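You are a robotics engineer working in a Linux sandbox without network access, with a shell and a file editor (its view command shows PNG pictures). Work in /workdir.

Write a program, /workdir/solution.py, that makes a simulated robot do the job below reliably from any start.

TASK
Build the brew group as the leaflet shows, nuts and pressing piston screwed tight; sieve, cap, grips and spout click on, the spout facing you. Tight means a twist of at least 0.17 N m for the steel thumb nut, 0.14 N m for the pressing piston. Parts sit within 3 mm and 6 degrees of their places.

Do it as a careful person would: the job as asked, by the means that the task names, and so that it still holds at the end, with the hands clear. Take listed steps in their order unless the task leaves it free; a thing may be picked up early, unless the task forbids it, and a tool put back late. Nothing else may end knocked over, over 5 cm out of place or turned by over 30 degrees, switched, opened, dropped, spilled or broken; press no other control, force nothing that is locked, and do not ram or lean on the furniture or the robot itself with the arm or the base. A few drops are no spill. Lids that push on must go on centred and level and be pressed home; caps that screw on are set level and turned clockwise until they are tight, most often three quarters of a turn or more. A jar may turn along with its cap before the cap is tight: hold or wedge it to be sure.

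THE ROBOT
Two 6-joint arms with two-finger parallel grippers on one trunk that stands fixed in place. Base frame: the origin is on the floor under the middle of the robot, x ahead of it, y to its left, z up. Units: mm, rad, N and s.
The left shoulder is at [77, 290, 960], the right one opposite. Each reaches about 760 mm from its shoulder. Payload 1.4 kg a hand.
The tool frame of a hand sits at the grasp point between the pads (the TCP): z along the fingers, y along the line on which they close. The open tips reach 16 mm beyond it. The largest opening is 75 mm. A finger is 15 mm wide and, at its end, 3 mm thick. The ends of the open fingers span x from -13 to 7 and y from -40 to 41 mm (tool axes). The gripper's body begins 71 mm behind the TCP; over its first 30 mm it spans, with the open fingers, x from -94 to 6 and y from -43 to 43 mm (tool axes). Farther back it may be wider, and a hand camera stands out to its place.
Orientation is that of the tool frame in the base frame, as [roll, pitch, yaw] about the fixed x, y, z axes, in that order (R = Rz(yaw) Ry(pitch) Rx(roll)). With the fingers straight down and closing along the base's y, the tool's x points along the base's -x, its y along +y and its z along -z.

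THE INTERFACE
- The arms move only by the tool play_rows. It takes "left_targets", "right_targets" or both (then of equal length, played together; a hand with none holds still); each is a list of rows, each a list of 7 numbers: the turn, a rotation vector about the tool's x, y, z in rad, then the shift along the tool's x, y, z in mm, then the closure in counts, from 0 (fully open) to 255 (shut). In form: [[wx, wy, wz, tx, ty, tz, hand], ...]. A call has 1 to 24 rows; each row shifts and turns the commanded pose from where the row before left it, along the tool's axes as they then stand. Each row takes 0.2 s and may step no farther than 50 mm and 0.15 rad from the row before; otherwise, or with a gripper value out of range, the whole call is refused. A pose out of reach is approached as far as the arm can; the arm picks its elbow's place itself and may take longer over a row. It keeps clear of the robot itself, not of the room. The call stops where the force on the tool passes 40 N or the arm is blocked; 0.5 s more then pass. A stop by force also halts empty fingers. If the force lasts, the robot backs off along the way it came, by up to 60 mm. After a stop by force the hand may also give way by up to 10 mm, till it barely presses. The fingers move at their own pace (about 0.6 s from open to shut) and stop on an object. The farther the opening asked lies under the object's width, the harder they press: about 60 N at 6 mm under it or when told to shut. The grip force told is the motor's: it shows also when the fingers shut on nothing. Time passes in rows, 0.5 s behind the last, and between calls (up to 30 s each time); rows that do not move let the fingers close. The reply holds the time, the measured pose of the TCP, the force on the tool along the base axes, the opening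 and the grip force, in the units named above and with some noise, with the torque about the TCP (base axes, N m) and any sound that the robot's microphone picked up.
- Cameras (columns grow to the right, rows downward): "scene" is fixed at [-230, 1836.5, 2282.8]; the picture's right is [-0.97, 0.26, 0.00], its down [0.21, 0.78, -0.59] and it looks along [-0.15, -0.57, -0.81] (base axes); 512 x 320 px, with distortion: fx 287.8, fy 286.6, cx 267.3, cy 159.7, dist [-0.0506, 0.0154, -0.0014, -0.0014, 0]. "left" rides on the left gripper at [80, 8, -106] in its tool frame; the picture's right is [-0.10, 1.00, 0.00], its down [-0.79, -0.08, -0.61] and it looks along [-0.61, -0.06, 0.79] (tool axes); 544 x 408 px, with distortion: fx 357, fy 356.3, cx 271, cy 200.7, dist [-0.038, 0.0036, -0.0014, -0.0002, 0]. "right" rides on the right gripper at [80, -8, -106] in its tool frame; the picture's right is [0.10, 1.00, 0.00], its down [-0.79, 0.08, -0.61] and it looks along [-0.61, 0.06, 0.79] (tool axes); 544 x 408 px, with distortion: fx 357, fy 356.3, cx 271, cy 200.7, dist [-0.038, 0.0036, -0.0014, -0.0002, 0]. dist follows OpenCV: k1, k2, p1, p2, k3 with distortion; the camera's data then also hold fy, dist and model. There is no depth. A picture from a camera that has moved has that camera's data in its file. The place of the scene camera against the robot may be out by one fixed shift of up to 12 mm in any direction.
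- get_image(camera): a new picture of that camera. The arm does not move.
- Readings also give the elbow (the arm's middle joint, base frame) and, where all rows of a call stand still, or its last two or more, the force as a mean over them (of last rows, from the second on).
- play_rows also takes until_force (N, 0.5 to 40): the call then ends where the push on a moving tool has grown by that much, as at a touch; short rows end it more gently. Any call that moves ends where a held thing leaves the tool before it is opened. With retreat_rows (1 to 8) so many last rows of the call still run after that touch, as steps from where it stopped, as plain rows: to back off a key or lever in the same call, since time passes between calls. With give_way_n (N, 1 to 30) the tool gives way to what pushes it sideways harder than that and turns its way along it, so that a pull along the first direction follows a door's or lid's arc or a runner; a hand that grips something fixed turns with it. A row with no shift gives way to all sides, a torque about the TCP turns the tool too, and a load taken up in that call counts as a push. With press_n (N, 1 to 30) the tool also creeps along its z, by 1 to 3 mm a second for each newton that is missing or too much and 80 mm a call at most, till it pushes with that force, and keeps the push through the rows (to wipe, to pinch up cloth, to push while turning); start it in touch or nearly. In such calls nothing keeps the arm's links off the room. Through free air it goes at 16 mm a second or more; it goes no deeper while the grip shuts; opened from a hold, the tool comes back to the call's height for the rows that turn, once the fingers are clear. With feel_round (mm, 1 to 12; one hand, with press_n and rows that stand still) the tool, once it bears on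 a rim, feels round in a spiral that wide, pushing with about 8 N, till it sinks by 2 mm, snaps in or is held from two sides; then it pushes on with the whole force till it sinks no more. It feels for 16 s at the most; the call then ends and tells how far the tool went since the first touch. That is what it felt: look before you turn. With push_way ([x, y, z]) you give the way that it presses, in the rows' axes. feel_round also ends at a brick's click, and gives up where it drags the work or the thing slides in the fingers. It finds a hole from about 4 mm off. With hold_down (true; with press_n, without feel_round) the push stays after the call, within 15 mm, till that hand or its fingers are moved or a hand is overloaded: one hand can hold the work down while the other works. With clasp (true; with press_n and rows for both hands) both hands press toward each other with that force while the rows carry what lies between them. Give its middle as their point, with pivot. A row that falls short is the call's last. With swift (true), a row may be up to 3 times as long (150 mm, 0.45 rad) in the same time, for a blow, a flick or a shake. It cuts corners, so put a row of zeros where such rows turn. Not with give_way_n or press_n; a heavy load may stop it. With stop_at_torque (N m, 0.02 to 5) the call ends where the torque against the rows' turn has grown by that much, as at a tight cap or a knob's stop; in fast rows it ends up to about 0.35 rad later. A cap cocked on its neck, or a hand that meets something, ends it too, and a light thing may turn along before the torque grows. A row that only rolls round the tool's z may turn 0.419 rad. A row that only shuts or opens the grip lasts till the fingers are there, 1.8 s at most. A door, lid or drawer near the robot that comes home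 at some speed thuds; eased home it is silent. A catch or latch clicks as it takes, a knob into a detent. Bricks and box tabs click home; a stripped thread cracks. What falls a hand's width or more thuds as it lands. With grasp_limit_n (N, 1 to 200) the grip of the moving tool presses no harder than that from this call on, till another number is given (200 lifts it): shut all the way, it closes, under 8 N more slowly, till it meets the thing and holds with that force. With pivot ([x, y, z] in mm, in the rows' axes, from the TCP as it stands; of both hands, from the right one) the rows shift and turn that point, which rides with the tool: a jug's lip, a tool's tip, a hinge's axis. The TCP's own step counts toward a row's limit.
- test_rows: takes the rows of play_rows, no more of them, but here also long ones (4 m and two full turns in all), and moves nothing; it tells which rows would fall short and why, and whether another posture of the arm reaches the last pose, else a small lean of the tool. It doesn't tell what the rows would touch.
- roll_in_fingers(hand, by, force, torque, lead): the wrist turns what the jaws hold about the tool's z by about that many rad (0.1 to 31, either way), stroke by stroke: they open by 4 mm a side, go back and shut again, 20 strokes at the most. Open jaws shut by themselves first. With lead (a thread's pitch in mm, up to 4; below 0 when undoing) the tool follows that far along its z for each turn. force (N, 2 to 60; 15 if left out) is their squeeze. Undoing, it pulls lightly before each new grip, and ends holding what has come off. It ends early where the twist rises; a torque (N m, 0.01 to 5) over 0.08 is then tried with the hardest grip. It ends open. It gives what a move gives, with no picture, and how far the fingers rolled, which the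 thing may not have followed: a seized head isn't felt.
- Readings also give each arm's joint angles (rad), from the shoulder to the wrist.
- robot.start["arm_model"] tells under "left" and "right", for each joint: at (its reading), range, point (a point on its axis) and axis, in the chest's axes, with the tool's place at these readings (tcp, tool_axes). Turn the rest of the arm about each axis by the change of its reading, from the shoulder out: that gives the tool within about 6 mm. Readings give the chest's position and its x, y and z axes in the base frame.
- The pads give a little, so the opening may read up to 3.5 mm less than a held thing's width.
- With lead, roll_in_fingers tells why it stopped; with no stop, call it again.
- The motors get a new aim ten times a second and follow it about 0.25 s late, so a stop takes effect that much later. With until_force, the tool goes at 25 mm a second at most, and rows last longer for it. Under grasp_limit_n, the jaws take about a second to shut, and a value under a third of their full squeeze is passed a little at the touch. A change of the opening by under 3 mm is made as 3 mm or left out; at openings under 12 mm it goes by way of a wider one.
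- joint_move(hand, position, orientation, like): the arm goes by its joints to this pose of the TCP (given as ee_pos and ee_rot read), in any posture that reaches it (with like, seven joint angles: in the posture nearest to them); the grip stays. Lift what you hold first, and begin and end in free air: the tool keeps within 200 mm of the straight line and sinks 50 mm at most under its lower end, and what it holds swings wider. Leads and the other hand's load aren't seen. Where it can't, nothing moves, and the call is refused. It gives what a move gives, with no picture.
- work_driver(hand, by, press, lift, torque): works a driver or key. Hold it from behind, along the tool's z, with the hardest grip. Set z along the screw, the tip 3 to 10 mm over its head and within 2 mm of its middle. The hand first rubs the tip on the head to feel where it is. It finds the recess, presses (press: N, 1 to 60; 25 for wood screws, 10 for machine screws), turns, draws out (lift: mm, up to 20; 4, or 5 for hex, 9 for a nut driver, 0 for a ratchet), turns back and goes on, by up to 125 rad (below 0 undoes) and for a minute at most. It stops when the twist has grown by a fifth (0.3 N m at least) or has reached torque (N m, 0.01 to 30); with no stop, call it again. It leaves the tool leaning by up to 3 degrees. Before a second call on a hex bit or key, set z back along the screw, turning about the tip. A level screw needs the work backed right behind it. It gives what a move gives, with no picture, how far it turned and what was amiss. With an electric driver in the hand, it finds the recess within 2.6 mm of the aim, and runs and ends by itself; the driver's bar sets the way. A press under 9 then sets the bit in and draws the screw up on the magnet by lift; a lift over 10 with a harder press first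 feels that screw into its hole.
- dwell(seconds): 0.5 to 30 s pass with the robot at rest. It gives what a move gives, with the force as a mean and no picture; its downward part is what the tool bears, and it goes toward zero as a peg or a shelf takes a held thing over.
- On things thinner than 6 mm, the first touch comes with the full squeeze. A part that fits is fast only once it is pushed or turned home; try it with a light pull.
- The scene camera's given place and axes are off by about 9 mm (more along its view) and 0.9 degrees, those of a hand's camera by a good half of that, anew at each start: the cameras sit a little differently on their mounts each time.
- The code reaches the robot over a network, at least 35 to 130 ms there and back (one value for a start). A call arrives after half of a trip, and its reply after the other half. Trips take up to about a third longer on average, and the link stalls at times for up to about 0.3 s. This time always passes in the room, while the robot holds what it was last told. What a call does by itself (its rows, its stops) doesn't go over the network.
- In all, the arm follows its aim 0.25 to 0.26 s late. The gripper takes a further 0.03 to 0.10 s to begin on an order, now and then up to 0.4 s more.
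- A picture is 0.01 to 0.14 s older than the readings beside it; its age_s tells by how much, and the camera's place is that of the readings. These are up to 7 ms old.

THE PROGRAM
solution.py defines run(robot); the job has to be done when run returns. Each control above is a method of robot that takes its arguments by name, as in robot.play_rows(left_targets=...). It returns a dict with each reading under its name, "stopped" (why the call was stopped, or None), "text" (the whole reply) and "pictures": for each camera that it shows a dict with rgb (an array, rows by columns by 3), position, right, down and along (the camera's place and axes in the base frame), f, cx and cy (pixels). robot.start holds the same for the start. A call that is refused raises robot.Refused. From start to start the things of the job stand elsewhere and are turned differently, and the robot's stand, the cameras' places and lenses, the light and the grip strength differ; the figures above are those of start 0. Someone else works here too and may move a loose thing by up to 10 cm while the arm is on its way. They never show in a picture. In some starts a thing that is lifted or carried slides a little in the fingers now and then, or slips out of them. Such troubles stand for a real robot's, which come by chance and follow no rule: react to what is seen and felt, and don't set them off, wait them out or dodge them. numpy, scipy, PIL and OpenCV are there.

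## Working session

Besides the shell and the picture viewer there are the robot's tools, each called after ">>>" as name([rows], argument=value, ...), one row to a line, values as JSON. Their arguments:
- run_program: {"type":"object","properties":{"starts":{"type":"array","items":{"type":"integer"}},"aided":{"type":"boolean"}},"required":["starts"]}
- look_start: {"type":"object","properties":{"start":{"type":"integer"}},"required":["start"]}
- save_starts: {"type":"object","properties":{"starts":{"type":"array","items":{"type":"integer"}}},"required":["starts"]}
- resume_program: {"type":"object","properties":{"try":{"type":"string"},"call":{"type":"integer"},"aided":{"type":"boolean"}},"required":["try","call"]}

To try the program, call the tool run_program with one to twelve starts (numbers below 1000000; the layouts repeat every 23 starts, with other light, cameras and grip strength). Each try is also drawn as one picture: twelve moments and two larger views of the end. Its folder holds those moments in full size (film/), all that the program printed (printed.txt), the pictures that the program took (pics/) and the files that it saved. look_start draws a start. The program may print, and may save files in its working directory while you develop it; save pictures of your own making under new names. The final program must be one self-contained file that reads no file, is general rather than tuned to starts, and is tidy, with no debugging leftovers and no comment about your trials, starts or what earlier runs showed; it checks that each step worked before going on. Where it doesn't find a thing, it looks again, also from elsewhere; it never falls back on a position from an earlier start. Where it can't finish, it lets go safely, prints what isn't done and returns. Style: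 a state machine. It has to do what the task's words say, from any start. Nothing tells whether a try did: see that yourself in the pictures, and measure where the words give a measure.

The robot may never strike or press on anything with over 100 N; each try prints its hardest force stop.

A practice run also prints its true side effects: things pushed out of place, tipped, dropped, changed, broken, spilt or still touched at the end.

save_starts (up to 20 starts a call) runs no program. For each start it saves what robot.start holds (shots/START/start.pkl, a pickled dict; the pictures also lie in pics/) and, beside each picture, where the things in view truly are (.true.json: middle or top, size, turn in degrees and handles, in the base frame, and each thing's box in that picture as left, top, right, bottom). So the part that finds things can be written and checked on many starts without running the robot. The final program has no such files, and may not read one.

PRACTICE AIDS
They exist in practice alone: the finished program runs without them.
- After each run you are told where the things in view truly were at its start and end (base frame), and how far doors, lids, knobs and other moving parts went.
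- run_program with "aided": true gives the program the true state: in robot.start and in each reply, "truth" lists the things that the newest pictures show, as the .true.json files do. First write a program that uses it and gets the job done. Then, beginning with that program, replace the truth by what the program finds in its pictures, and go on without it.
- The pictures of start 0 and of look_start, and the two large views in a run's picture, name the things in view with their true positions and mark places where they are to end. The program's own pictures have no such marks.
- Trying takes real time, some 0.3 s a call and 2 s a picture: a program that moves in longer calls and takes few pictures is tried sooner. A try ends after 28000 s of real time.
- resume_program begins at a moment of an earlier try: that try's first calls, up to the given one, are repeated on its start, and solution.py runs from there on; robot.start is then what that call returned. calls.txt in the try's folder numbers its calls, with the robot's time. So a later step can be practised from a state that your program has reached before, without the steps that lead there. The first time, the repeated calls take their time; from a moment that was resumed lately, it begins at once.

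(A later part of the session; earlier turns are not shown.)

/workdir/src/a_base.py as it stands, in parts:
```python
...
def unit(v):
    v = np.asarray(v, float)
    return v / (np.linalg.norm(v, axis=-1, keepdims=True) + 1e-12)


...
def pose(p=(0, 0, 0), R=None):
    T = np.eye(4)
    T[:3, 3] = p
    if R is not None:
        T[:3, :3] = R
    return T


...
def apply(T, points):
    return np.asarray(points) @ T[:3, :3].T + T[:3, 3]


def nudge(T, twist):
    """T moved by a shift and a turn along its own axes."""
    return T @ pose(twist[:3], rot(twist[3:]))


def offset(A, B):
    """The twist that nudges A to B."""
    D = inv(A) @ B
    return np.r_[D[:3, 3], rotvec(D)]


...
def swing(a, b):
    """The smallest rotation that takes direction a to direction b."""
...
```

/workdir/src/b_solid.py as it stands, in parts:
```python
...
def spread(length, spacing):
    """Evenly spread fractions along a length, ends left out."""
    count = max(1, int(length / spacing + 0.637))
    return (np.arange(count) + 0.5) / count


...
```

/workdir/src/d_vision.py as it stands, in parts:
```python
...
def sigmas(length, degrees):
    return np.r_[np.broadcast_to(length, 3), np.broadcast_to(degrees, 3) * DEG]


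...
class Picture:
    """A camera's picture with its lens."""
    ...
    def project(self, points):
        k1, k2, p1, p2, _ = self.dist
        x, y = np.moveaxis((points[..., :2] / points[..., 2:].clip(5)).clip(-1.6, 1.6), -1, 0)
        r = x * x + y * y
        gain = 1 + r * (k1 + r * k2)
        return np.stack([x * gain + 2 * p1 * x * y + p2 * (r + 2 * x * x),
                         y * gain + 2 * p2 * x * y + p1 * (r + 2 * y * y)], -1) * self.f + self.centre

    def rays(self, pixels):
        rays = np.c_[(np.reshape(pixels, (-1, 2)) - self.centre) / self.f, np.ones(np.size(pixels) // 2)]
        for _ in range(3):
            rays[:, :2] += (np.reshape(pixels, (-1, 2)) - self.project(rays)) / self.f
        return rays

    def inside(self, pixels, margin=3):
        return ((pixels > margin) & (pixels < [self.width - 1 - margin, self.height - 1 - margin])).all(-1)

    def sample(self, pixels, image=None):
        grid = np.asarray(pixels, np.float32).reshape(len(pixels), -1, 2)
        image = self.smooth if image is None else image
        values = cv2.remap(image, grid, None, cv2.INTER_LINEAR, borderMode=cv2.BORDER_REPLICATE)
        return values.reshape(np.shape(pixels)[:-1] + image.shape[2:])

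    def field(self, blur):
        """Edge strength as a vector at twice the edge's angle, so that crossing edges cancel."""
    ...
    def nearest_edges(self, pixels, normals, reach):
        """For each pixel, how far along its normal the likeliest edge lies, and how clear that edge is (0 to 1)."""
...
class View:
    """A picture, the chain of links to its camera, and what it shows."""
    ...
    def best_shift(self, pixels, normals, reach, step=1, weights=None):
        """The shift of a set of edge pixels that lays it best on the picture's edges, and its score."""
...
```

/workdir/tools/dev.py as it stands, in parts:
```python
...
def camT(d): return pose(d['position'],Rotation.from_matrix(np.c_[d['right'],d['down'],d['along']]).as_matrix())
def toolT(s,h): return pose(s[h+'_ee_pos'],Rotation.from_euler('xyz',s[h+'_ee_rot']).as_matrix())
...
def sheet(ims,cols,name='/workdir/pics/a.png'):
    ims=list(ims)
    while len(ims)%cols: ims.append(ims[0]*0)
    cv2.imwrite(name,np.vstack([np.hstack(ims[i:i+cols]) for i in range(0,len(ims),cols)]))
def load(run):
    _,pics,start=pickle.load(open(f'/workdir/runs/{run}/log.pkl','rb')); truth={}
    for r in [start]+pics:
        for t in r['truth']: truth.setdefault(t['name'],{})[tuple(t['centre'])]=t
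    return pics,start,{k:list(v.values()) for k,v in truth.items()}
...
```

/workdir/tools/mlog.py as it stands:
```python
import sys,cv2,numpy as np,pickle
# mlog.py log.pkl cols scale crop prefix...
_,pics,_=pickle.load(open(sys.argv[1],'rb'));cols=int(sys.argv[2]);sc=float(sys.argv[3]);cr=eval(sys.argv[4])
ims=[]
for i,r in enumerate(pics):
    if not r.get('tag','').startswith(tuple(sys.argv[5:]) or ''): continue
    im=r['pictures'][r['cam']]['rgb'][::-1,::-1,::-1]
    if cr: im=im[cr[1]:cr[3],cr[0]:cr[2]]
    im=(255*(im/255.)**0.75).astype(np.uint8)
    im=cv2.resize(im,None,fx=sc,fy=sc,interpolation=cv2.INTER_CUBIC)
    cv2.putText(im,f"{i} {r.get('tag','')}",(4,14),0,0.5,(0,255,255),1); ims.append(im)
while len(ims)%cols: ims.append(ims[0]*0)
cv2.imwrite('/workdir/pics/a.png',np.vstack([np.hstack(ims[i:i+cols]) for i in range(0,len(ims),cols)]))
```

View /workdir/pics/a.png

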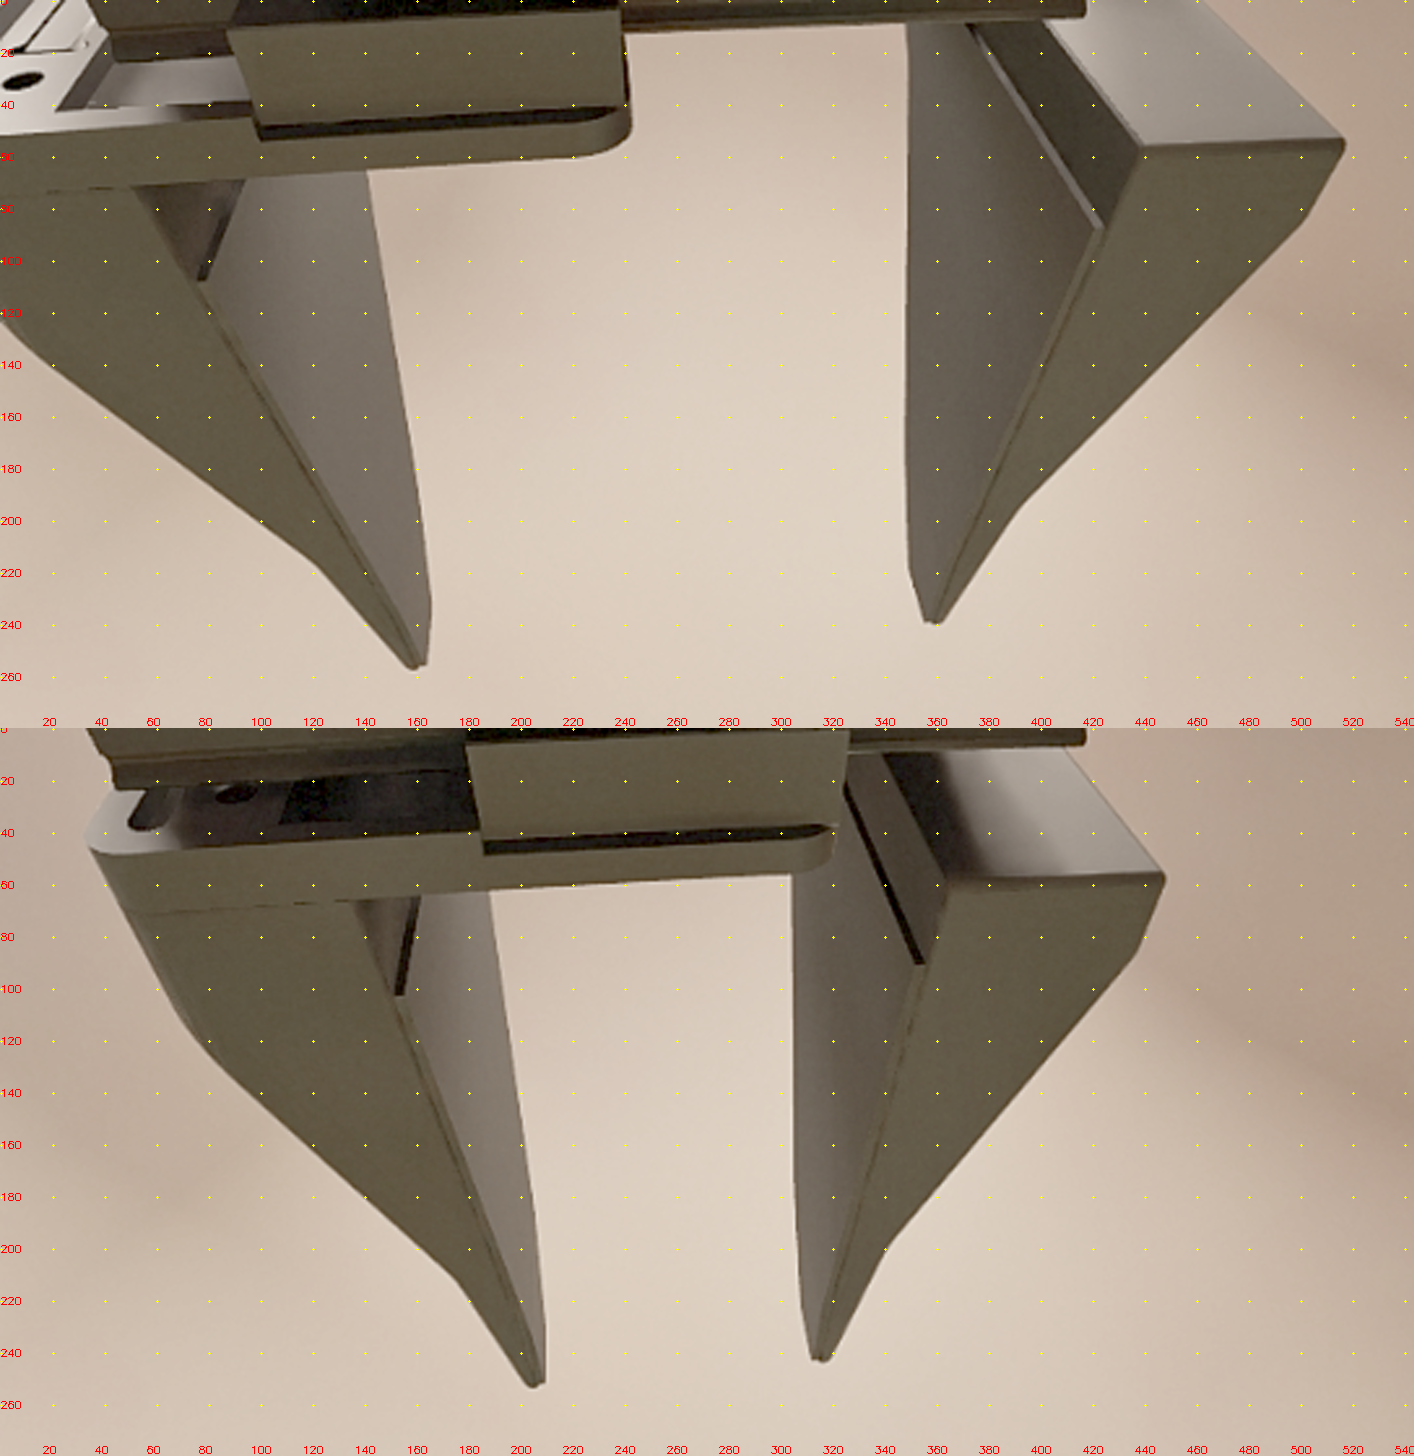

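```bash
cd /workdir && python3 - <<'EOF'
import sys; sys.path.insert(0,'tools')
from dev import *
from scipy.optimize import least_squares
pics,start,truth=load('007_start12')
d=pics[26]['pictures']['left']; P=Picture(d); M=inv(toolT(pics[26]['state'],'left'))@camT(d); print(M)
def px(x,y): return np.array([543-(x/2.6-.5),407-(y/2.6-.5)])
obs={'A':[(-1,75,1345,143),(-1,40,1165,149)],'B':[(-1,75,1305,218),(-1,40,1137,225),(1,40,195,307)],
'C':[(-1,75,1020,508),(-1,40,893,512),(1,75,316,567),(1,40,457,550)],'D':[(-1,75,938,624),(-1,40,824,634),(1,75,413,669),(1,40,532,659)],
'E':[(-1,75,924,620),(-1,40,811,630),(1,75,427,664),(1,40,545,654)],'F':[(-1,75,1097,228),(-1,40,917,237),(1,75,206,281),(1,40,404,268)],
'G':[(-1,75,1140,148),(-1,40,945,153)],'H':[(1,75,258,125),(1,40,483,113)],'I':[(1,75,262,140),(1,40,485,128)],'J':[(1,75,630,107),(1,40,838,95)],'K':[(1,75,575,157),(1,40,790,146)],
'L':[(1,75,228,32),(1,40,466,17)],'M':[(1,75,134,187),(1,40,355,174)],'N':[(-1,75,909,570),(-1,40,800,580),(1,75,431,610),(1,40,545,600)]}
K=list(obs)
def res(x):
    C=inv(nudge(M,x[:6])); r=[x[:3]/5,x[3:6]/0.02]
    for k,p in zip(K,x[6:].reshape(-1,3)):
        for s,w,u,v in obs[k]: r.append(P.project(apply(C,[p[0],s*(p[1]+w/2),p[2]]))-px(u,v))
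    return np.concatenate(r)
s=least_squares(res,np.zeros(6+3*len(K)));print(s.x[:3],s.x[3:6]/DEG,np.abs(s.fun).max())
for k,p in zip(K,s.x[6:].reshape(-1,3)): print(k,p)
EOF
python3 tools/mlog.py runs/007_start12/log.pkl 3 1.2 None gripper
```

```text
[[  -0.1    -0.79   -0.61   78.93]
 [   1.     -0.08   -0.06    6.62]
 [  -0.     -0.61    0.79 -106.91]
 [   0.      0.      0.      1.  ]]
[-1.2   0.09  0.07] [-0.05 -1.16  0.65] 4.431168840800467
A [  7.51  24.07 -64.65]
B [ 13.1   19.84 -60.08]
C [  5.71   7.99 -13.51]
D [ 6.17  2.18 13.41]
E [ 5.13  0.33 13.82]
F [  5.65   3.99 -55.84]
G [  8.35   3.49 -65.58]
H [  5.94  -5.53 -70.18]
I [  6.23  -5.51 -69.09]
J [  3.95 -34.76 -68.93]
K [  8.65 -29.95 -67.31]
L [  4.39  -5.37 -76.79]
M [  7.23   5.36 -66.45]
N [-3.95  0.13 13.  ]
```

View /workdir/pics/a.png

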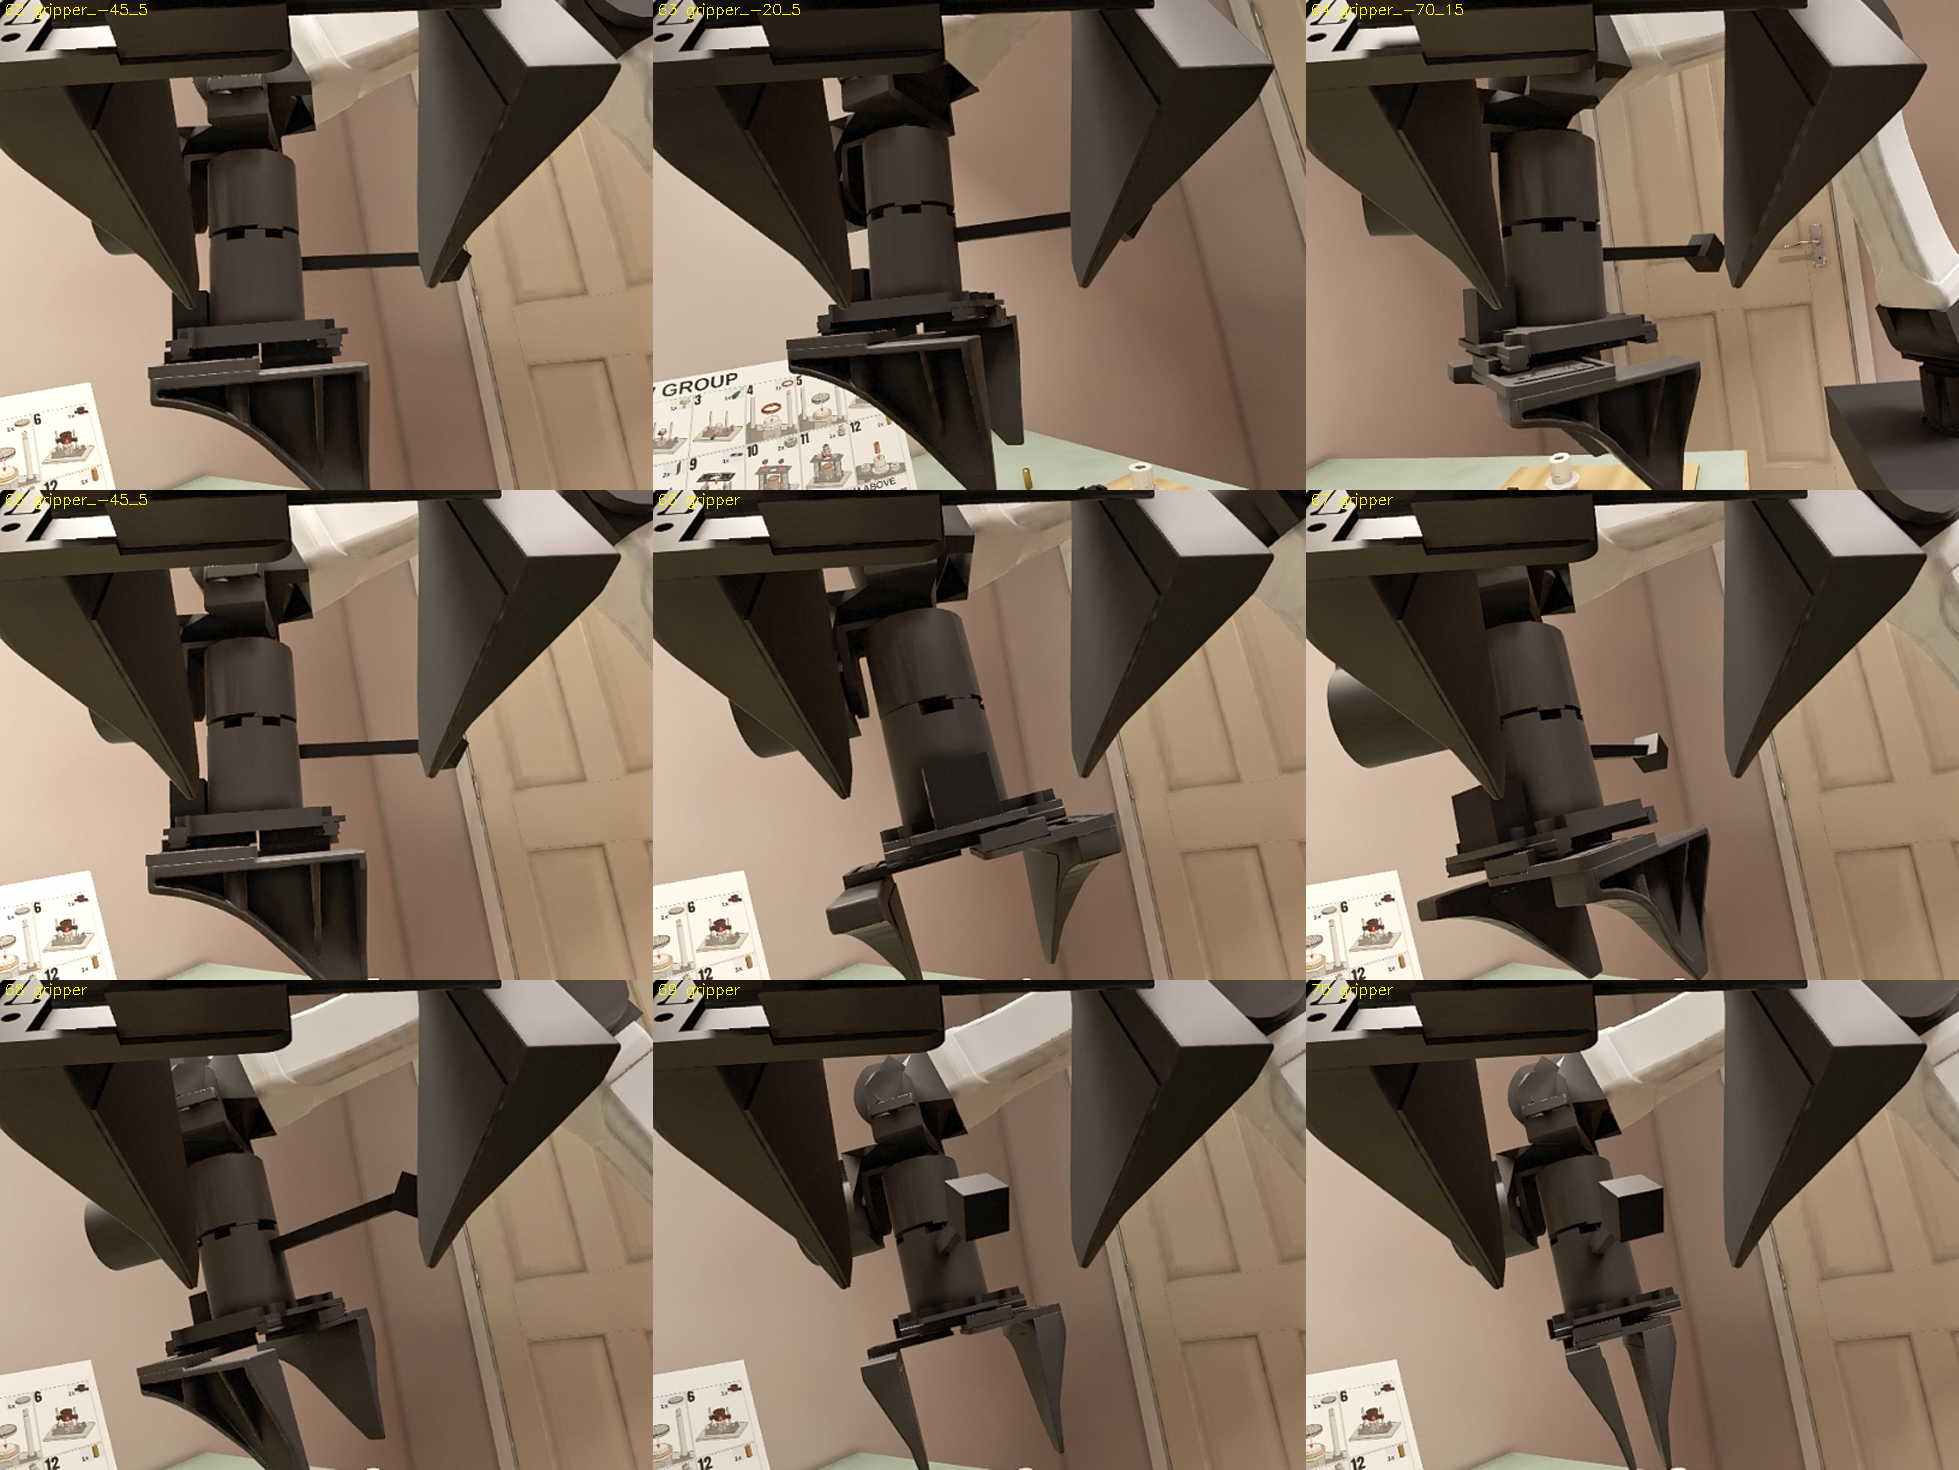

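```bash
cd /workdir && mkdir -p fitm && cat > fitm/finger.py <<'EOF'
import sys; sys.path.insert(0,'/workdir/tools')
from dev import *
from scipy.optimize import least_squares
# polyline model of the outline, fitted with finite differences
P=dict(xf=6,z0=13.6,z1=-13.5,z2=-57,z3=-64.6,o0=2.4,o1=8,o2=22,o3=24,i0=0.1,islope=0.055,b0=-4,b1=-26,b2=-42,b3=-66,pl=-33,pz=-64.6,pz2=-76)
def segs(P,plate):
    xf=P['xf']; yi=lambda z:P['i0']+P['islope']*(P['z0']-z)
    o=[(xf,P['o%d'%k],P['z%d'%k]) for k in range(4)]
    b=[(xf,yi(P['z0']),P['z0']),(P['b0'],yi(P['z0']),P['z0']),(P['b1'],yi(-13),-13),(P['b2'],yi(-32),-32),(P['b3'],yi(-48),-48)]
    S=[(o[0],o[1],14),(o[1],o[2],30),(o[2],o[3],6),(b[0],o[0],2),(b[0],b[1],6),(b[1],b[2],16),(b[2],b[3],14),(b[3],b[4],10)]
    if plate: S+=[((xf,-15,P['pz']),(xf,-28,P['pz']),14),((xf-2,P['pl'],-70),(xf-2,P['pl'],P['pz2']),5)]
    else: S+=[(o[3],(-8,o[3][1],o[3][2]),12),((xf,6,P['z3']),(xf,22,P['z3']),12)]
    p=np.concatenate([np.array(a)+(0.08+0.84*spread(n,1))[:,None]*(np.array(b)-a) for a,b,n in S]); t=np.concatenate([np.tile(unit(np.array(b)-a),(n,1)) for a,b,n in S])
    return p,t
def model(P,h,w):
    o=[]
    for s in (1,-1):
        p,t=segs(P,(s==1)==(h=='left')); o.append(((p+[0,w/2,0])*[1,s,1],t*[1,s,1]))
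    return [np.concatenate(c) for c in zip(*o)]
cams=[]
for st in (12,1,9,16,7,14):
    pics,start,truth=load(f'007_start{st}')
    for h in ('left','right'):
        R=[r for r in pics if r['cam']==h and r.get('tag')=='fing']
        M=inv(toolT(R[0]['state'],h))@camT(R[0]['pictures'][h])
        s=1 if h=='left' else -1
        M0=pose([79.5,7.8*s,-106.5],Rotation.from_matrix(np.c_[[-0.098*s,0.995,0],[-0.787,-0.0775*s,-0.612],[-0.609,-0.06*s,0.791]]).as_matrix())
        cams.append(dict(st=st,h=h,M0=M0,M=M0.copy(),given=offset(M0,M),V=[(Picture(r['pictures'][h]),r['state'][h+'_gripper_width']) for r in R[:4]]))
def trace(c,pic,w,P,M):
    p,t=model(P,c['h'],w); C=inv(M); px=pic.project(apply(C,p)); a=pic.project(apply(C,p+0.05*t))-px
    return px,unit(a[:,::-1]*[1,-1])
# coarse: random search over mounts
rng=np.random.default_rng(0)
for c in cams:
    pic,w=c['V'][0]; v=View(pic,[]); best=(-1,)
    for k in range(150):
        M=nudge(c['M0'],rng.normal(size=6)*sigmas(3.5,1.0))
        px,n=trace(c,pic,w,P,M); s,sc=v.best_shift(px,n,24,3)
        if sc>best[0]:
            a,b=pic.rays([px.mean(0),px.mean(0)+s]); best=sc,M@pose(R=swing(b,a))
    c['M']=best[1]
free=[k for k in P]
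for it,reach in enumerate((10,8,6,6,4,4,3,2,2,1.5,1.5,1.5)):
    N=6*len(cams)+len(free); H=np.zeros((N,N)); g=np.zeros(N); n0=6*len(cams); H[n0:,n0:]=np.eye(len(free))*(100 if it<2 else 0.1); tot=[]
    for i,c in enumerate(cams):
        sl=slice(6*i,6*i+6); W=np.diag(sigmas(3.5,1.0)**-2); H[sl,sl]+=W; g[sl]+=W@offset(c['M'],c['M0']); cc=[]
        for pic,w in c['V']:
            px,n=trace(c,pic,w,P,c['M']); miss,clear=pic.nearest_edges(px,n,reach); J=np.zeros((len(px),N))
            for k in range(6):
                e=np.eye(6)[k]*1e-4; J[:,6*i+k]=((trace(c,pic,w,P,nudge(c['M'],e))[0]-px)*n).sum(1)/1e-4
            for k,nm in enumerate(free): J[:,n0+k]=((trace(c,pic,w,{**P,nm:P[nm]+1e-4},c['M'])[0]-px)*n).sum(1)/1e-4
            wt=pic.inside(px)*clear**2/(1+(miss/(0.4*reach))**2); H+=(J.T*wt)@J; g+=(J.T*wt)@miss; cc.append((np.sum(wt*miss**2),wt.sum()))
        cc=np.sum(cc,0); c['rms']=np.sqrt(cc[0]/cc[1]); c['n']=cc[1]; c['sd']=np.sqrt(np.diag(np.linalg.inv(H[sl,sl])))
    d=np.linalg.solve(H,g)
    for i,c in enumerate(cams): c['M']=nudge(c['M'],d[6*i:6*i+6])
    for k,nm in enumerate(free): P[nm]+=d[n0+k]
print({k:round(float(v),3) for k,v in P.items()})
for c in cams: print(c['st'],c['h'][0],offset(c['M0'],c['M'])/sigmas(1,1),'rms %.2f n %d'%(c['rms'],c['n']),'given',c['given']/sigmas(1,1))
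print(cams[0]['sd']/sigmas(1,1))
ims=[]
for c in (cams[0],cams[3],cams[6],cams[9]):
    pic,w=c['V'][1]; im=cv2.resize((255*(pic.rgb[...,::-1]/255)**.6).astype(np.uint8),None,fx=1.6,fy=1.6)
    for p in trace(c,pic,w,P,c['M'])[0]: cv2.circle(im,tuple(((p+.5)*1.6).astype(int)),1,(0,255,0),-1)
    ims.append(im[::-1,::-1][:480])
sheet(ims,2)
pickle.dump({(c['st'],c['h']):c['M'] for c in cams},open('/workdir/fitm/mounts.pkl','wb'))
EOF
time python3 fitm/finger.py
```

```text
{'xf': 3.326, 'z0': 14.933, 'z1': -11.585, 'z2': -53.648, 'z3': -62.448, 'o0': 2.731, 'o1': 7.476, 'o2': 25.027, 'o3': 24.634, 'i0': -0.04, 'islope': 0.043, 'b0': -9.719, 'b1': -34.8, 'b2': -49.497, 'b3': -64.04, 'pl': -35.195, 'pz': -63.588, 'pz2': -76.007}
12 l [-0.37  3.35  3.16  2.76 -3.53  1.41] rms 0.51 n 155 given [-1.12  0.79  0.09 -0.1   0.11  0.02]
12 r [ 1.34 -2.12 -4.73  1.54 -4.13  1.9 ] rms 0.45 n 203 given [-0.03 -0.34 -0.34 -0.08  0.1   0.07]
1 l [ 5.66 -0.28  6.3   0.02 -0.11  0.18] rms 0.54 n 114 given [-1.11  0.29  0.38  0.    0.08  0.01]
1 r [-4.49 -0.26 -4.44 -0.99  0.4  -0.14] rms 0.25 n 710 given [-0.07 -0.53 -0.21  0.   -0.07 -0.01]
9 l [ 1.6   2.44  3.61 -0.73  0.2   0.33] rms 0.26 n 699 given [-0.79  0.55  0.71  0.05  0.04 -0.1 ]
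9 r [ 1.85  4.04 -2.71 -0.04 -0.32 -0.23] rms 0.24 n 704 given [-0.59 -0.46 -0.05 -0.01  0.   -0.06]
16 l [-1.16  1.53 -0.43 -0.38  0.01 -0.02] rms 0.25 n 699 given [ 0.81  0.22  0.72  0.05  0.06 -0.06]
16 r [-0.46 -2.03 -3.41  1.94 -4.66  2.9 ] rms 0.44 n 189 given [-0.21 -0.51  0.38  0.06  0.07  0.03]
7 l [ 0.54 -0.03 -6.91 -0.17  0.19  0.12] rms 0.30 n 644 given [ 0.2   0.12  1.19 -0.04  0.02 -0.05]
7 r [-0.96  2.72  2.45 -0.19  0.23  0.51] rms 0.23 n 725 given [-0.35 -0.58  0.3  -0.06 -0.01 -0.  ]
14 l [-5.91  3.8  -0.73 -2.9   5.69 -1.83] rms 0.45 n 153 given [-0.52  0.12  0.99  0.05  0.06  0.1 ]
14 r [ 7.17 -4.63 -3.21  1.93 -4.32  2.21] rms 0.42 n 204 given [-0.56 -0.53  0.47  0.08  0.02  0.17]
[0.39 0.31 0.1  0.19 0.17 0.15]
real	0m11.984s
user	0m11.483s
sys	0m0.468s
```

View /workdir/pics/a.png

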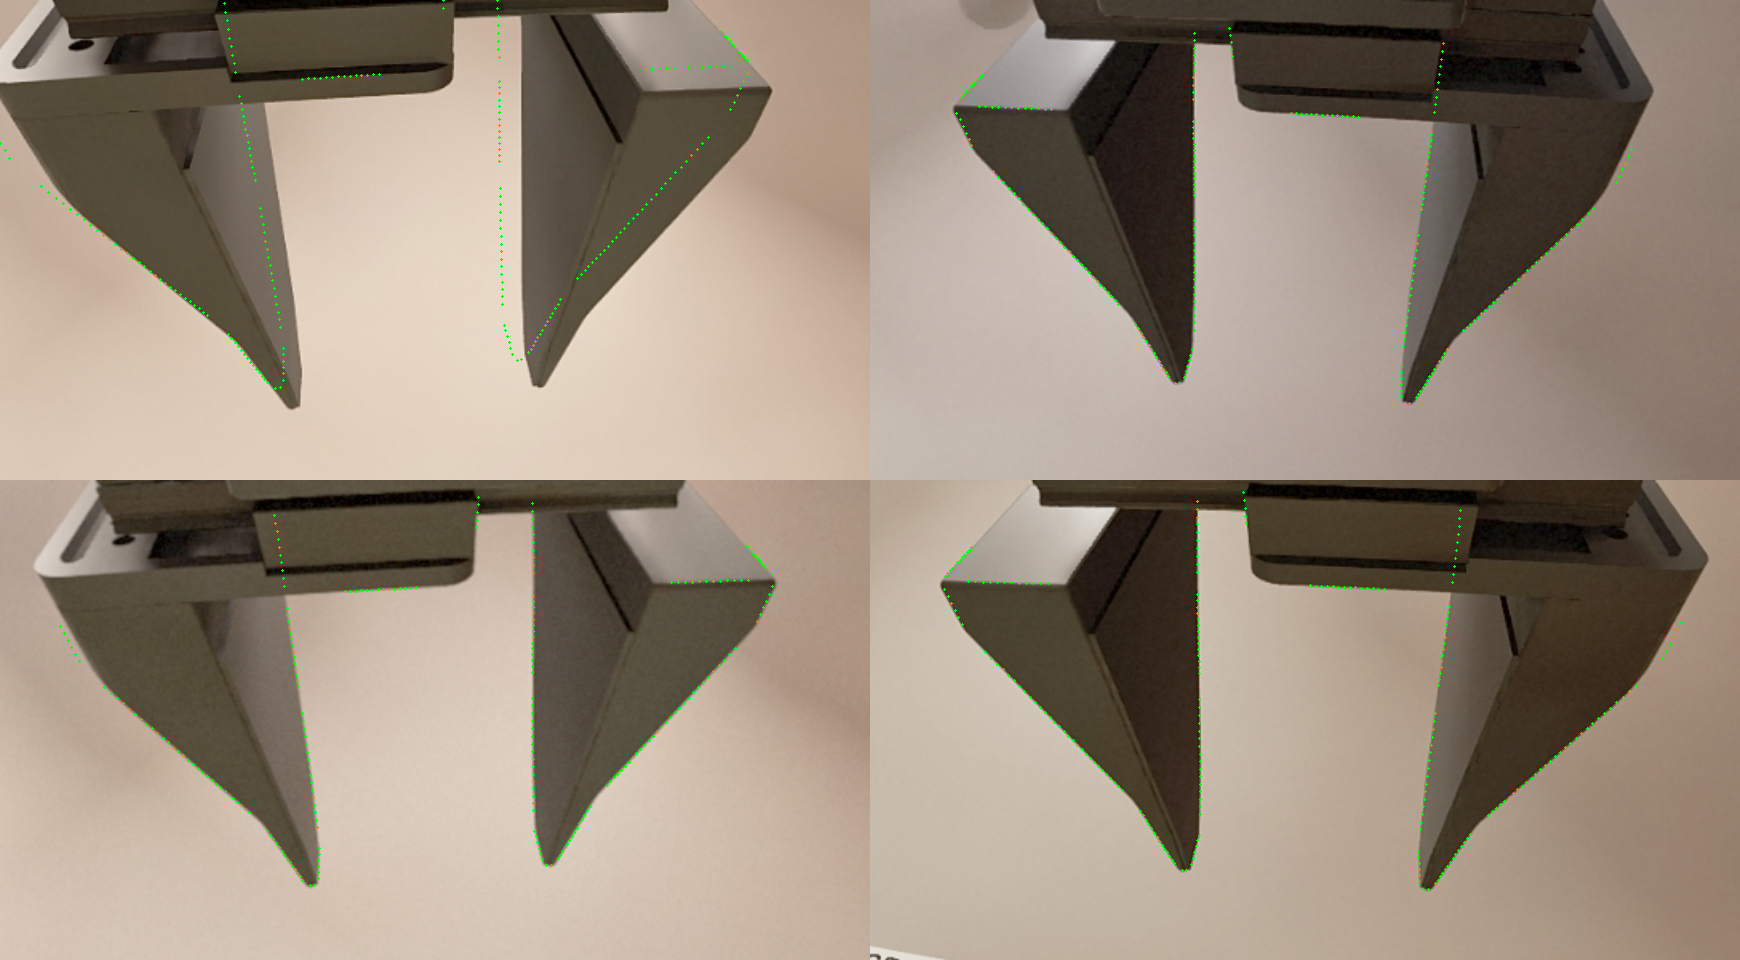

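```bash
cd /workdir && python3 - <<'EOF'
s=open('fitm/finger.py').read()
s=s.replace("P=dict(xf=6,z0=13.6,z1=-13.5,z2=-57,z3=-64.6,o0=2.4,o1=8,o2=22,o3=24,i0=0.1,islope=0.055,b0=-4,b1=-26,b2=-42,b3=-66,pl=-33,pz=-64.6,pz2=-76)",
"P={'xf': 3.326, 'z0': 14.933, 'z1': -11.585, 'z2': -53.648, 'z3': -62.448, 'o0': 2.731, 'o1': 7.476, 'o2': 25.027, 'o3': 24.634, 'i0': -0.04, 'islope': 0.043, 'b0': -9.719, 'b1': -34.8, 'b2': -49.497, 'b3': -64.04, 'pl': -35.195, 'pz': -63.588, 'pz2': -76.007}")
s=s.replace("S=[(o[0],o[1],14),(o[1],o[2],30),(o[2],o[3],6),(b[0],o[0],2),(b[0],b[1],6),(b[1],b[2],16),(b[2],b[3],14),(b[3],b[4],10)]","S=[(o[0],o[1],14),(o[1],o[2],30),(b[0],o[0],2),(b[0],b[1],6),(b[1],b[2],16),(b[2],b[3],14)]")
s=s.replace("else: S+=[(o[3]","else: S+=[(o[2],o[3],6),(b[3],b[4],10),(o[3]")
a=s.index("    for k in range(150)"); b=s.index("    c['M']=best[1]")
s=s[:a]+"""    g=np.arange(-12,12.1,1.5); G=np.array(list(itertools.product(g,g,g))); p,t=model(P,c['h'],w); px,n=trace(c,pic,w,P,c['M0'])
    PX=pic.project(apply(inv(c['M0']),p)[None]-G[:,None]); D=np.c_[n[:,0]**2-n[:,1]**2,2*n[:,0]*n[:,1]]
    sc=(pic.sample(PX,pic.field(3))*D).sum((1,2)); best=0,c['M0']@pose(G[sc.argmax()])
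"""+s[b:]
open('fitm/finger.py','w').write(s)
EOF
time python3 fitm/finger.py
```

```text
{'xf': 5.047, 'z0': 9.704, 'z1': -16.96, 'z2': -59.682, 'z3': -67.409, 'o0': 2.733, 'o1': 7.526, 'o2': 25.523, 'o3': 24.784, 'i0': -0.074, 'islope': 0.041, 'b0': -7.18, 'b1': -28.601, 'b2': -42.937, 'b3': -56.96, 'pl': -35.261, 'pz': -68.602, 'pz2': -76.024}
12 l [-4.04  3.05 -1.01 -0.52 -0.3   0.13] rms 0.23 n 733 given [-1.12  0.79  0.09 -0.1   0.11  0.02]
12 r [-3.03  0.54 -0.86 -0.31 -0.23 -0.2 ] rms 0.23 n 706 given [-0.03 -0.34 -0.34 -0.08  0.1   0.07]
1 l [ 0.96  5.24  4.63 -0.61 -0.16  0.27] rms 0.23 n 708 given [-1.11  0.29  0.38  0.    0.08  0.01]
1 r [-4.19  1.21 -9.46 -1.12  0.35 -0.14] rms 0.22 n 732 given [-0.07 -0.53 -0.21  0.   -0.07 -0.01]
9 l [ 1.35  3.93 -1.41 -0.87  0.24  0.34] rms 0.24 n 721 given [-0.79  0.55  0.71  0.05  0.04 -0.1 ]
9 r [ 2.05  5.49 -7.75 -0.19 -0.34 -0.25] rms 0.23 n 730 given [-0.59 -0.46 -0.05 -0.01  0.   -0.06]
16 l [-1.41  2.97 -5.46 -0.53  0.04 -0.01] rms 0.23 n 727 given [ 0.81  0.22  0.72  0.05  0.06 -0.06]
16 r [-4.83  1.51  2.48 -0.   -0.13  0.44] rms 0.26 n 668 given [-0.21 -0.51  0.38  0.06  0.07  0.03]
7 l [  0.13   1.37 -11.95  -0.33   0.28   0.11] rms 0.27 n 677 given [ 0.2   0.12  1.19 -0.04  0.02 -0.05]
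7 r [-0.71  4.21 -2.58 -0.33  0.2   0.5 ] rms 0.22 n 743 given [-0.35 -0.58  0.3  -0.06 -0.01 -0.  ]
14 l [  1.64   7.4  -14.38  -0.04  -0.35  -0.33] rms 0.25 n 708 given [-0.52  0.12  0.99  0.05  0.06  0.1 ]
14 r [ 2.51 -2.12  1.32 -0.41 -0.21 -0.2 ] rms 0.26 n 690 given [-0.56 -0.53  0.47  0.08  0.02  0.17]
[0.12 0.11 0.04 0.06 0.05 0.04]
real	0m8.881s
user	0m8.537s
sys	0m0.384s
```

```bash
cd /workdir && python3 - <<'EOF'
s=open('fitm/finger.py').read()
a=s.index("P={"); b=s.index("def model")
s=s[:a]+"""P={'xf': 6.5, 'xs':0.005,'z0': 15.3, 'z1': -11.4, 'z2': -54, 'z3': -61.8, 'o0': 2.733, 'o1': 7.526, 'o2': 25.523, 'o3': 24.784, 'i0': -0.074, 'islope': 0.041, 'b0': -5.7, 'b1': -27.1, 'b2': -41.4, 'b3': -55.5, 'pl': -35.261, 'pz': -63}
def segs(P,plate):
    xf=lambda z:P['xf']-P['xs']*(P['z0']-z); yi=lambda z:P['i0']+P['islope']*(P['z0']-z)
    o=[(xf(P['z%d'%k]),P['o%d'%k],P['z%d'%k]) for k in range(4)]
    b=[(P['xf'],yi(P['z0']),P['z0']),(P['b0'],yi(P['z0']),P['z0']),(P['b1'],yi(-7),-7),(P['b2'],yi(-26),-26),(P['b3'],yi(-42),-42)]
    S=[(o[0],o[1],14),(o[1],o[2],30),(b[0],o[0],2),(b[0],b[1],6),(b[1],b[2],16),(b[2],b[3],14)]
    if plate: S+=[((xf(-63),-15,P['pz']),(xf(-63),-28,P['pz']),14),((3,P['pl'],-65),(3,P['pl'],-70),5)]
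    else: S+=[(o[2],o[3],6),(b[3],b[4],10),(o[3],(-8,o[3][1],o[3][2]),12),((o[3][0],6,P['z3']),(o[3][0],22,P['z3']),12)]
    p=np.concatenate([np.array(a)+(0.08+0.84*spread(n,1))[:,None]*(np.array(b)-a) for a,b,n in S]); t=np.concatenate([np.tile(unit(np.array(b)-a),(n,1)) for a,b,n in S])
    return p,t
"""+s[b:]
s=s.replace("free=[k for k in P]","free=[k for k in P if k not in('xf','z0')]").replace("sigmas(3.5,1.0)**-2","sigmas((3,3,6),0.3)**-2").replace("g=np.arange(-12,12.1,1.5); G=np.array(list(itertools.product(g,g,g)))","g=np.arange(-12,12.1,1.5); G=np.array(list(itertools.product(g,g,1.6*g)))")
open('fitm/finger.py','w').write(s)
EOF
time python3 fitm/finger.py
cat > fitm/common.py <<'EOF'
import sys; sys.path.insert(0,'/workdir/tools')
from dev import *
MOUNTS=pickle.load(open('/workdir/fitm/mounts.pkl','rb'))
EOF
```

```text
{'xf': 6.5, 'xs': 0.008, 'z0': 15.3, 'z1': -11.424, 'z2': -54.223, 'z3': -61.881, 'o0': 2.73, 'o1': 7.532, 'o2': 25.557, 'o3': 24.72, 'i0': -0.069, 'islope': 0.041, 'b0': -5.749, 'b1': -27.153, 'b2': -41.733, 'b3': -55.946, 'pl': -35.399, 'pz': -63.074}
12 l [-4.12 -0.35  2.58 -0.06 -0.32  0.1 ] rms 0.22 n 734 given [-1.12  0.79  0.09 -0.1   0.11  0.02]
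12 r [-2.98 -2.89  2.72  0.14 -0.2  -0.17] rms 0.23 n 702 given [-0.03 -0.34 -0.34 -0.08  0.1   0.07]
1 l [ 0.89  1.78  8.25 -0.14 -0.19  0.23] rms 0.23 n 705 given [-1.11  0.29  0.38  0.    0.08  0.01]
1 r [-4.16 -2.06 -5.87 -0.62  0.39 -0.11] rms 0.23 n 726 given [-0.07 -0.53 -0.21  0.   -0.07 -0.01]
9 l [ 1.32  0.56  2.2  -0.38  0.19  0.31] rms 0.24 n 718 given [-0.79  0.55  0.71  0.05  0.04 -0.1 ]
9 r [ 2.04  2.12 -4.13  0.27 -0.28 -0.23] rms 0.23 n 725 given [-0.59 -0.46 -0.05 -0.01  0.   -0.06]
16 l [-1.47 -0.4  -1.86 -0.06  0.02 -0.04] rms 0.23 n 723 given [ 0.81  0.22  0.72  0.05  0.06 -0.06]
16 r [-4.85 -1.97  6.07  0.43 -0.07  0.45] rms 0.26 n 661 given [-0.21 -0.51  0.38  0.06  0.07  0.03]
7 l [ 0.12 -1.97 -8.37  0.12  0.23  0.09] rms 0.28 n 673 given [ 0.2   0.12  1.19 -0.04  0.02 -0.05]
7 r [-0.68  0.8   1.02  0.13  0.23  0.52] rms 0.22 n 740 given [-0.35 -0.58  0.3  -0.06 -0.01 -0.  ]
14 l [  1.59   4.06 -10.74   0.4   -0.38  -0.36] rms 0.25 n 706 given [-0.52  0.12  0.99  0.05  0.06  0.1 ]
14 r [ 2.57 -5.55  4.87  0.05 -0.18 -0.17] rms 0.25 n 686 given [-0.56 -0.53  0.47  0.08  0.02  0.17]
[0.12 0.11 0.04 0.06 0.05 0.04]
real	0m8.811s
user	0m8.441s
sys	0m0.401s
```

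```bash
cd /workdir && python3 tools/mlog.py runs/006_start12/log.pkl 5 1.5 "(140,170,400,408)" ej cyl ring sieve pin frame
```

```text
(no output)
```

View /workdir/pics/a.png

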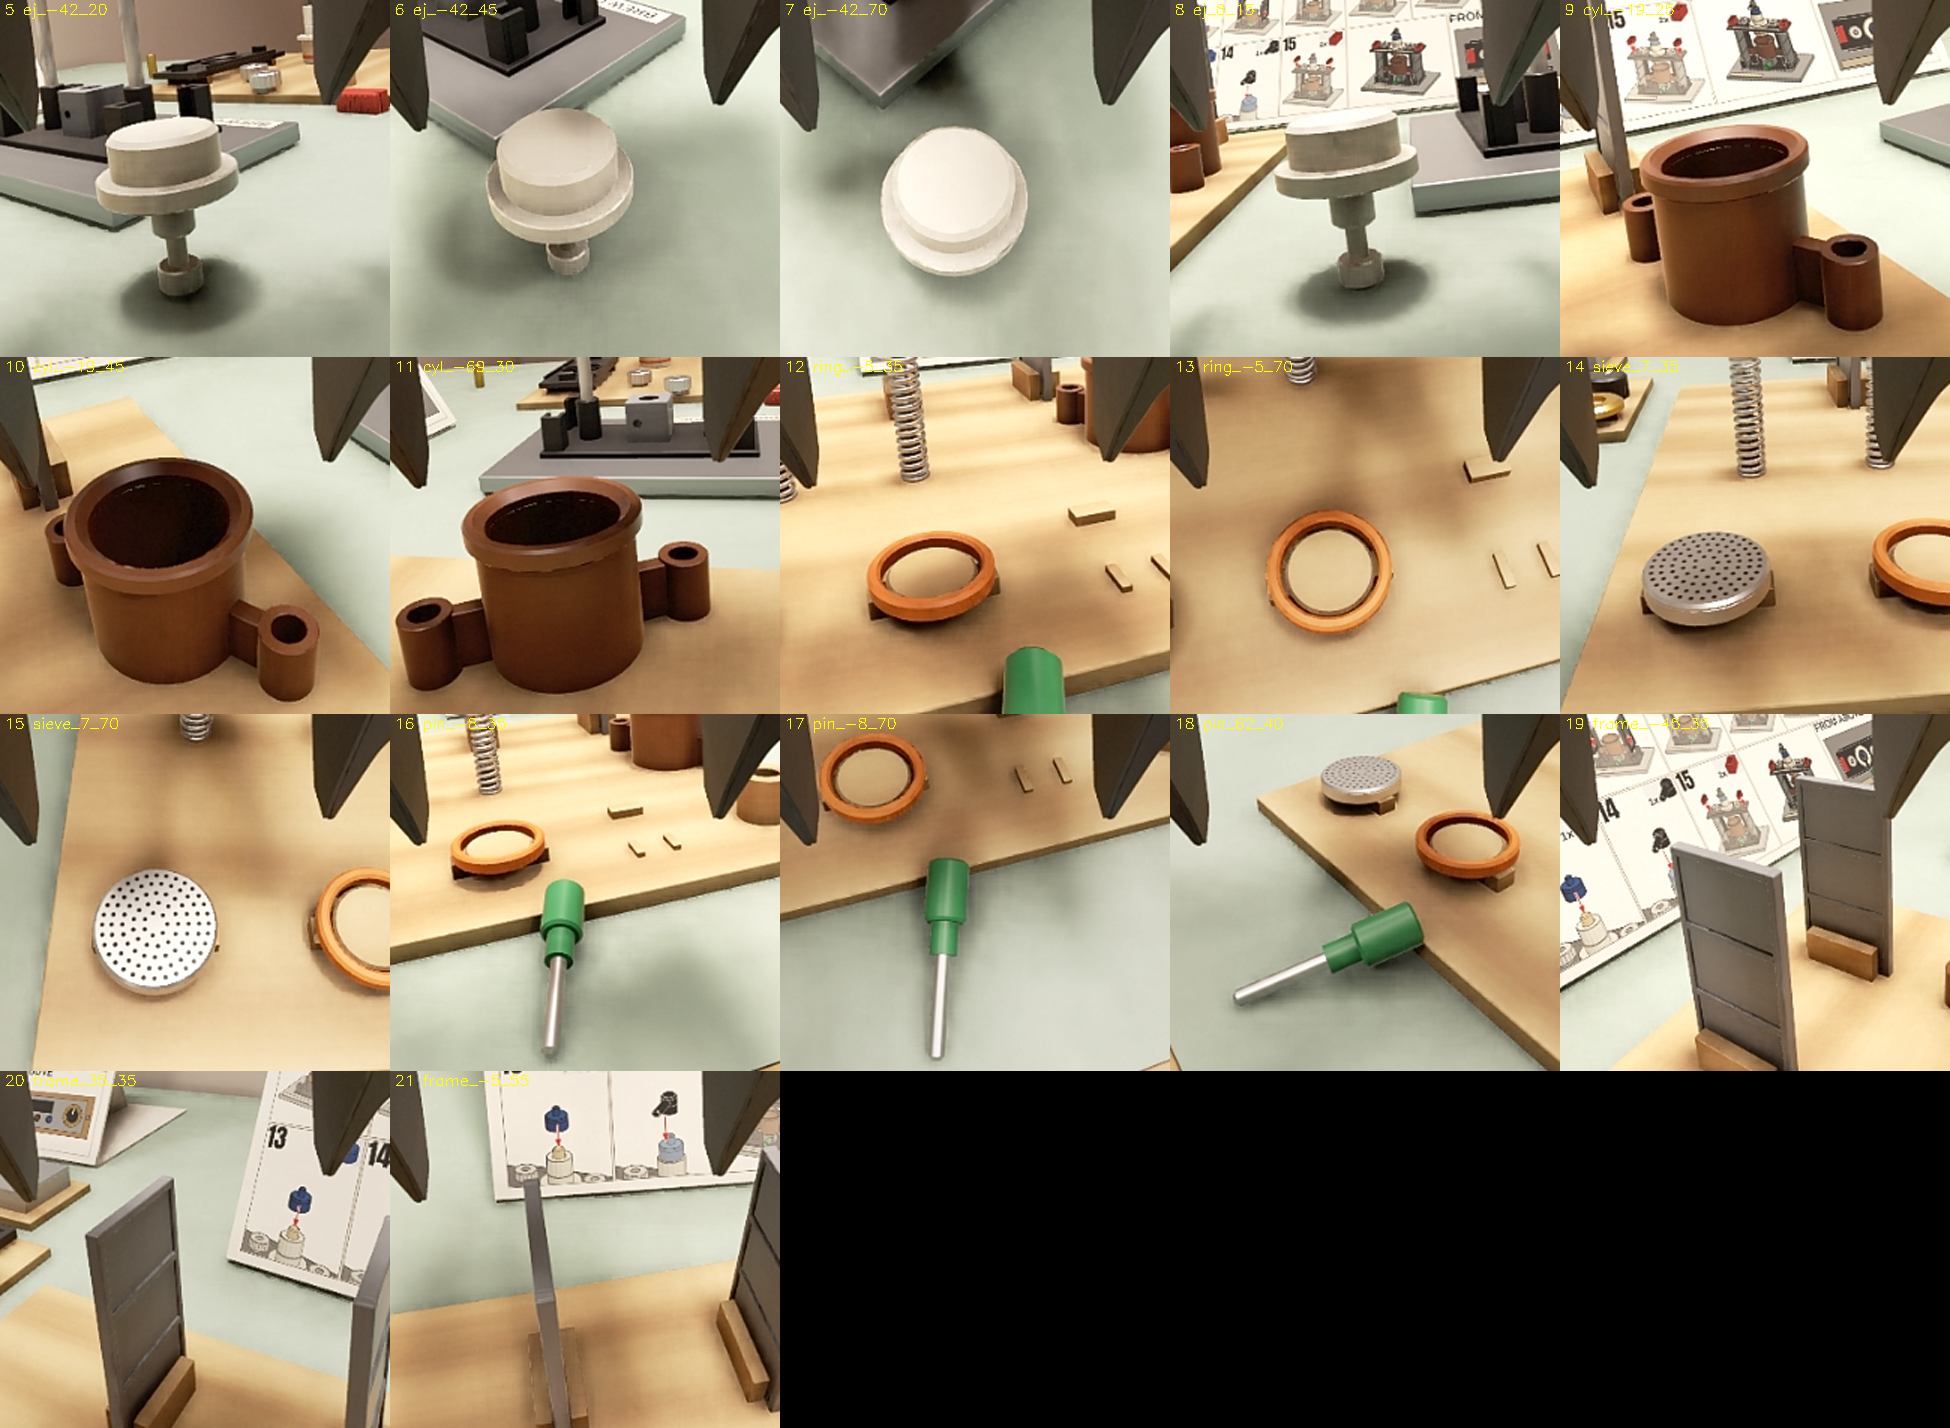

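```bash
cd /workdir && python3 - <<'EOF'
import sys; sys.path.insert(0,'tools')
from dev import *
ims=[]
for run,idx in (('006_start1',[5,6,7,8,9,10,11,12,13,14]),('006_start5',[0,1,2,3,4,5,6,7,8,9,10,11,13,14]),('006_start8',[0,1,2,3,4,5]),('006_start3',[0,1,2,3,4])):
    pics,_,_=load(run)
    for i in idx:
        r=pics[i]; im=r['pictures'][r['cam']]['rgb'][::-1,::-1,::-1][218:408,177:367]
        im=cv2.resize((255*(im/255.)**0.6).astype(np.uint8),None,fx=1.45,fy=1.45,interpolation=cv2.INTER_CUBIC); cv2.putText(im,f"{run[9:]}:{i} {r['tag']}",(4,14),0,0.45,(0,0,255),1); ims.append(im)
sheet(ims,7)
EOF
```

```text
(no output)
```

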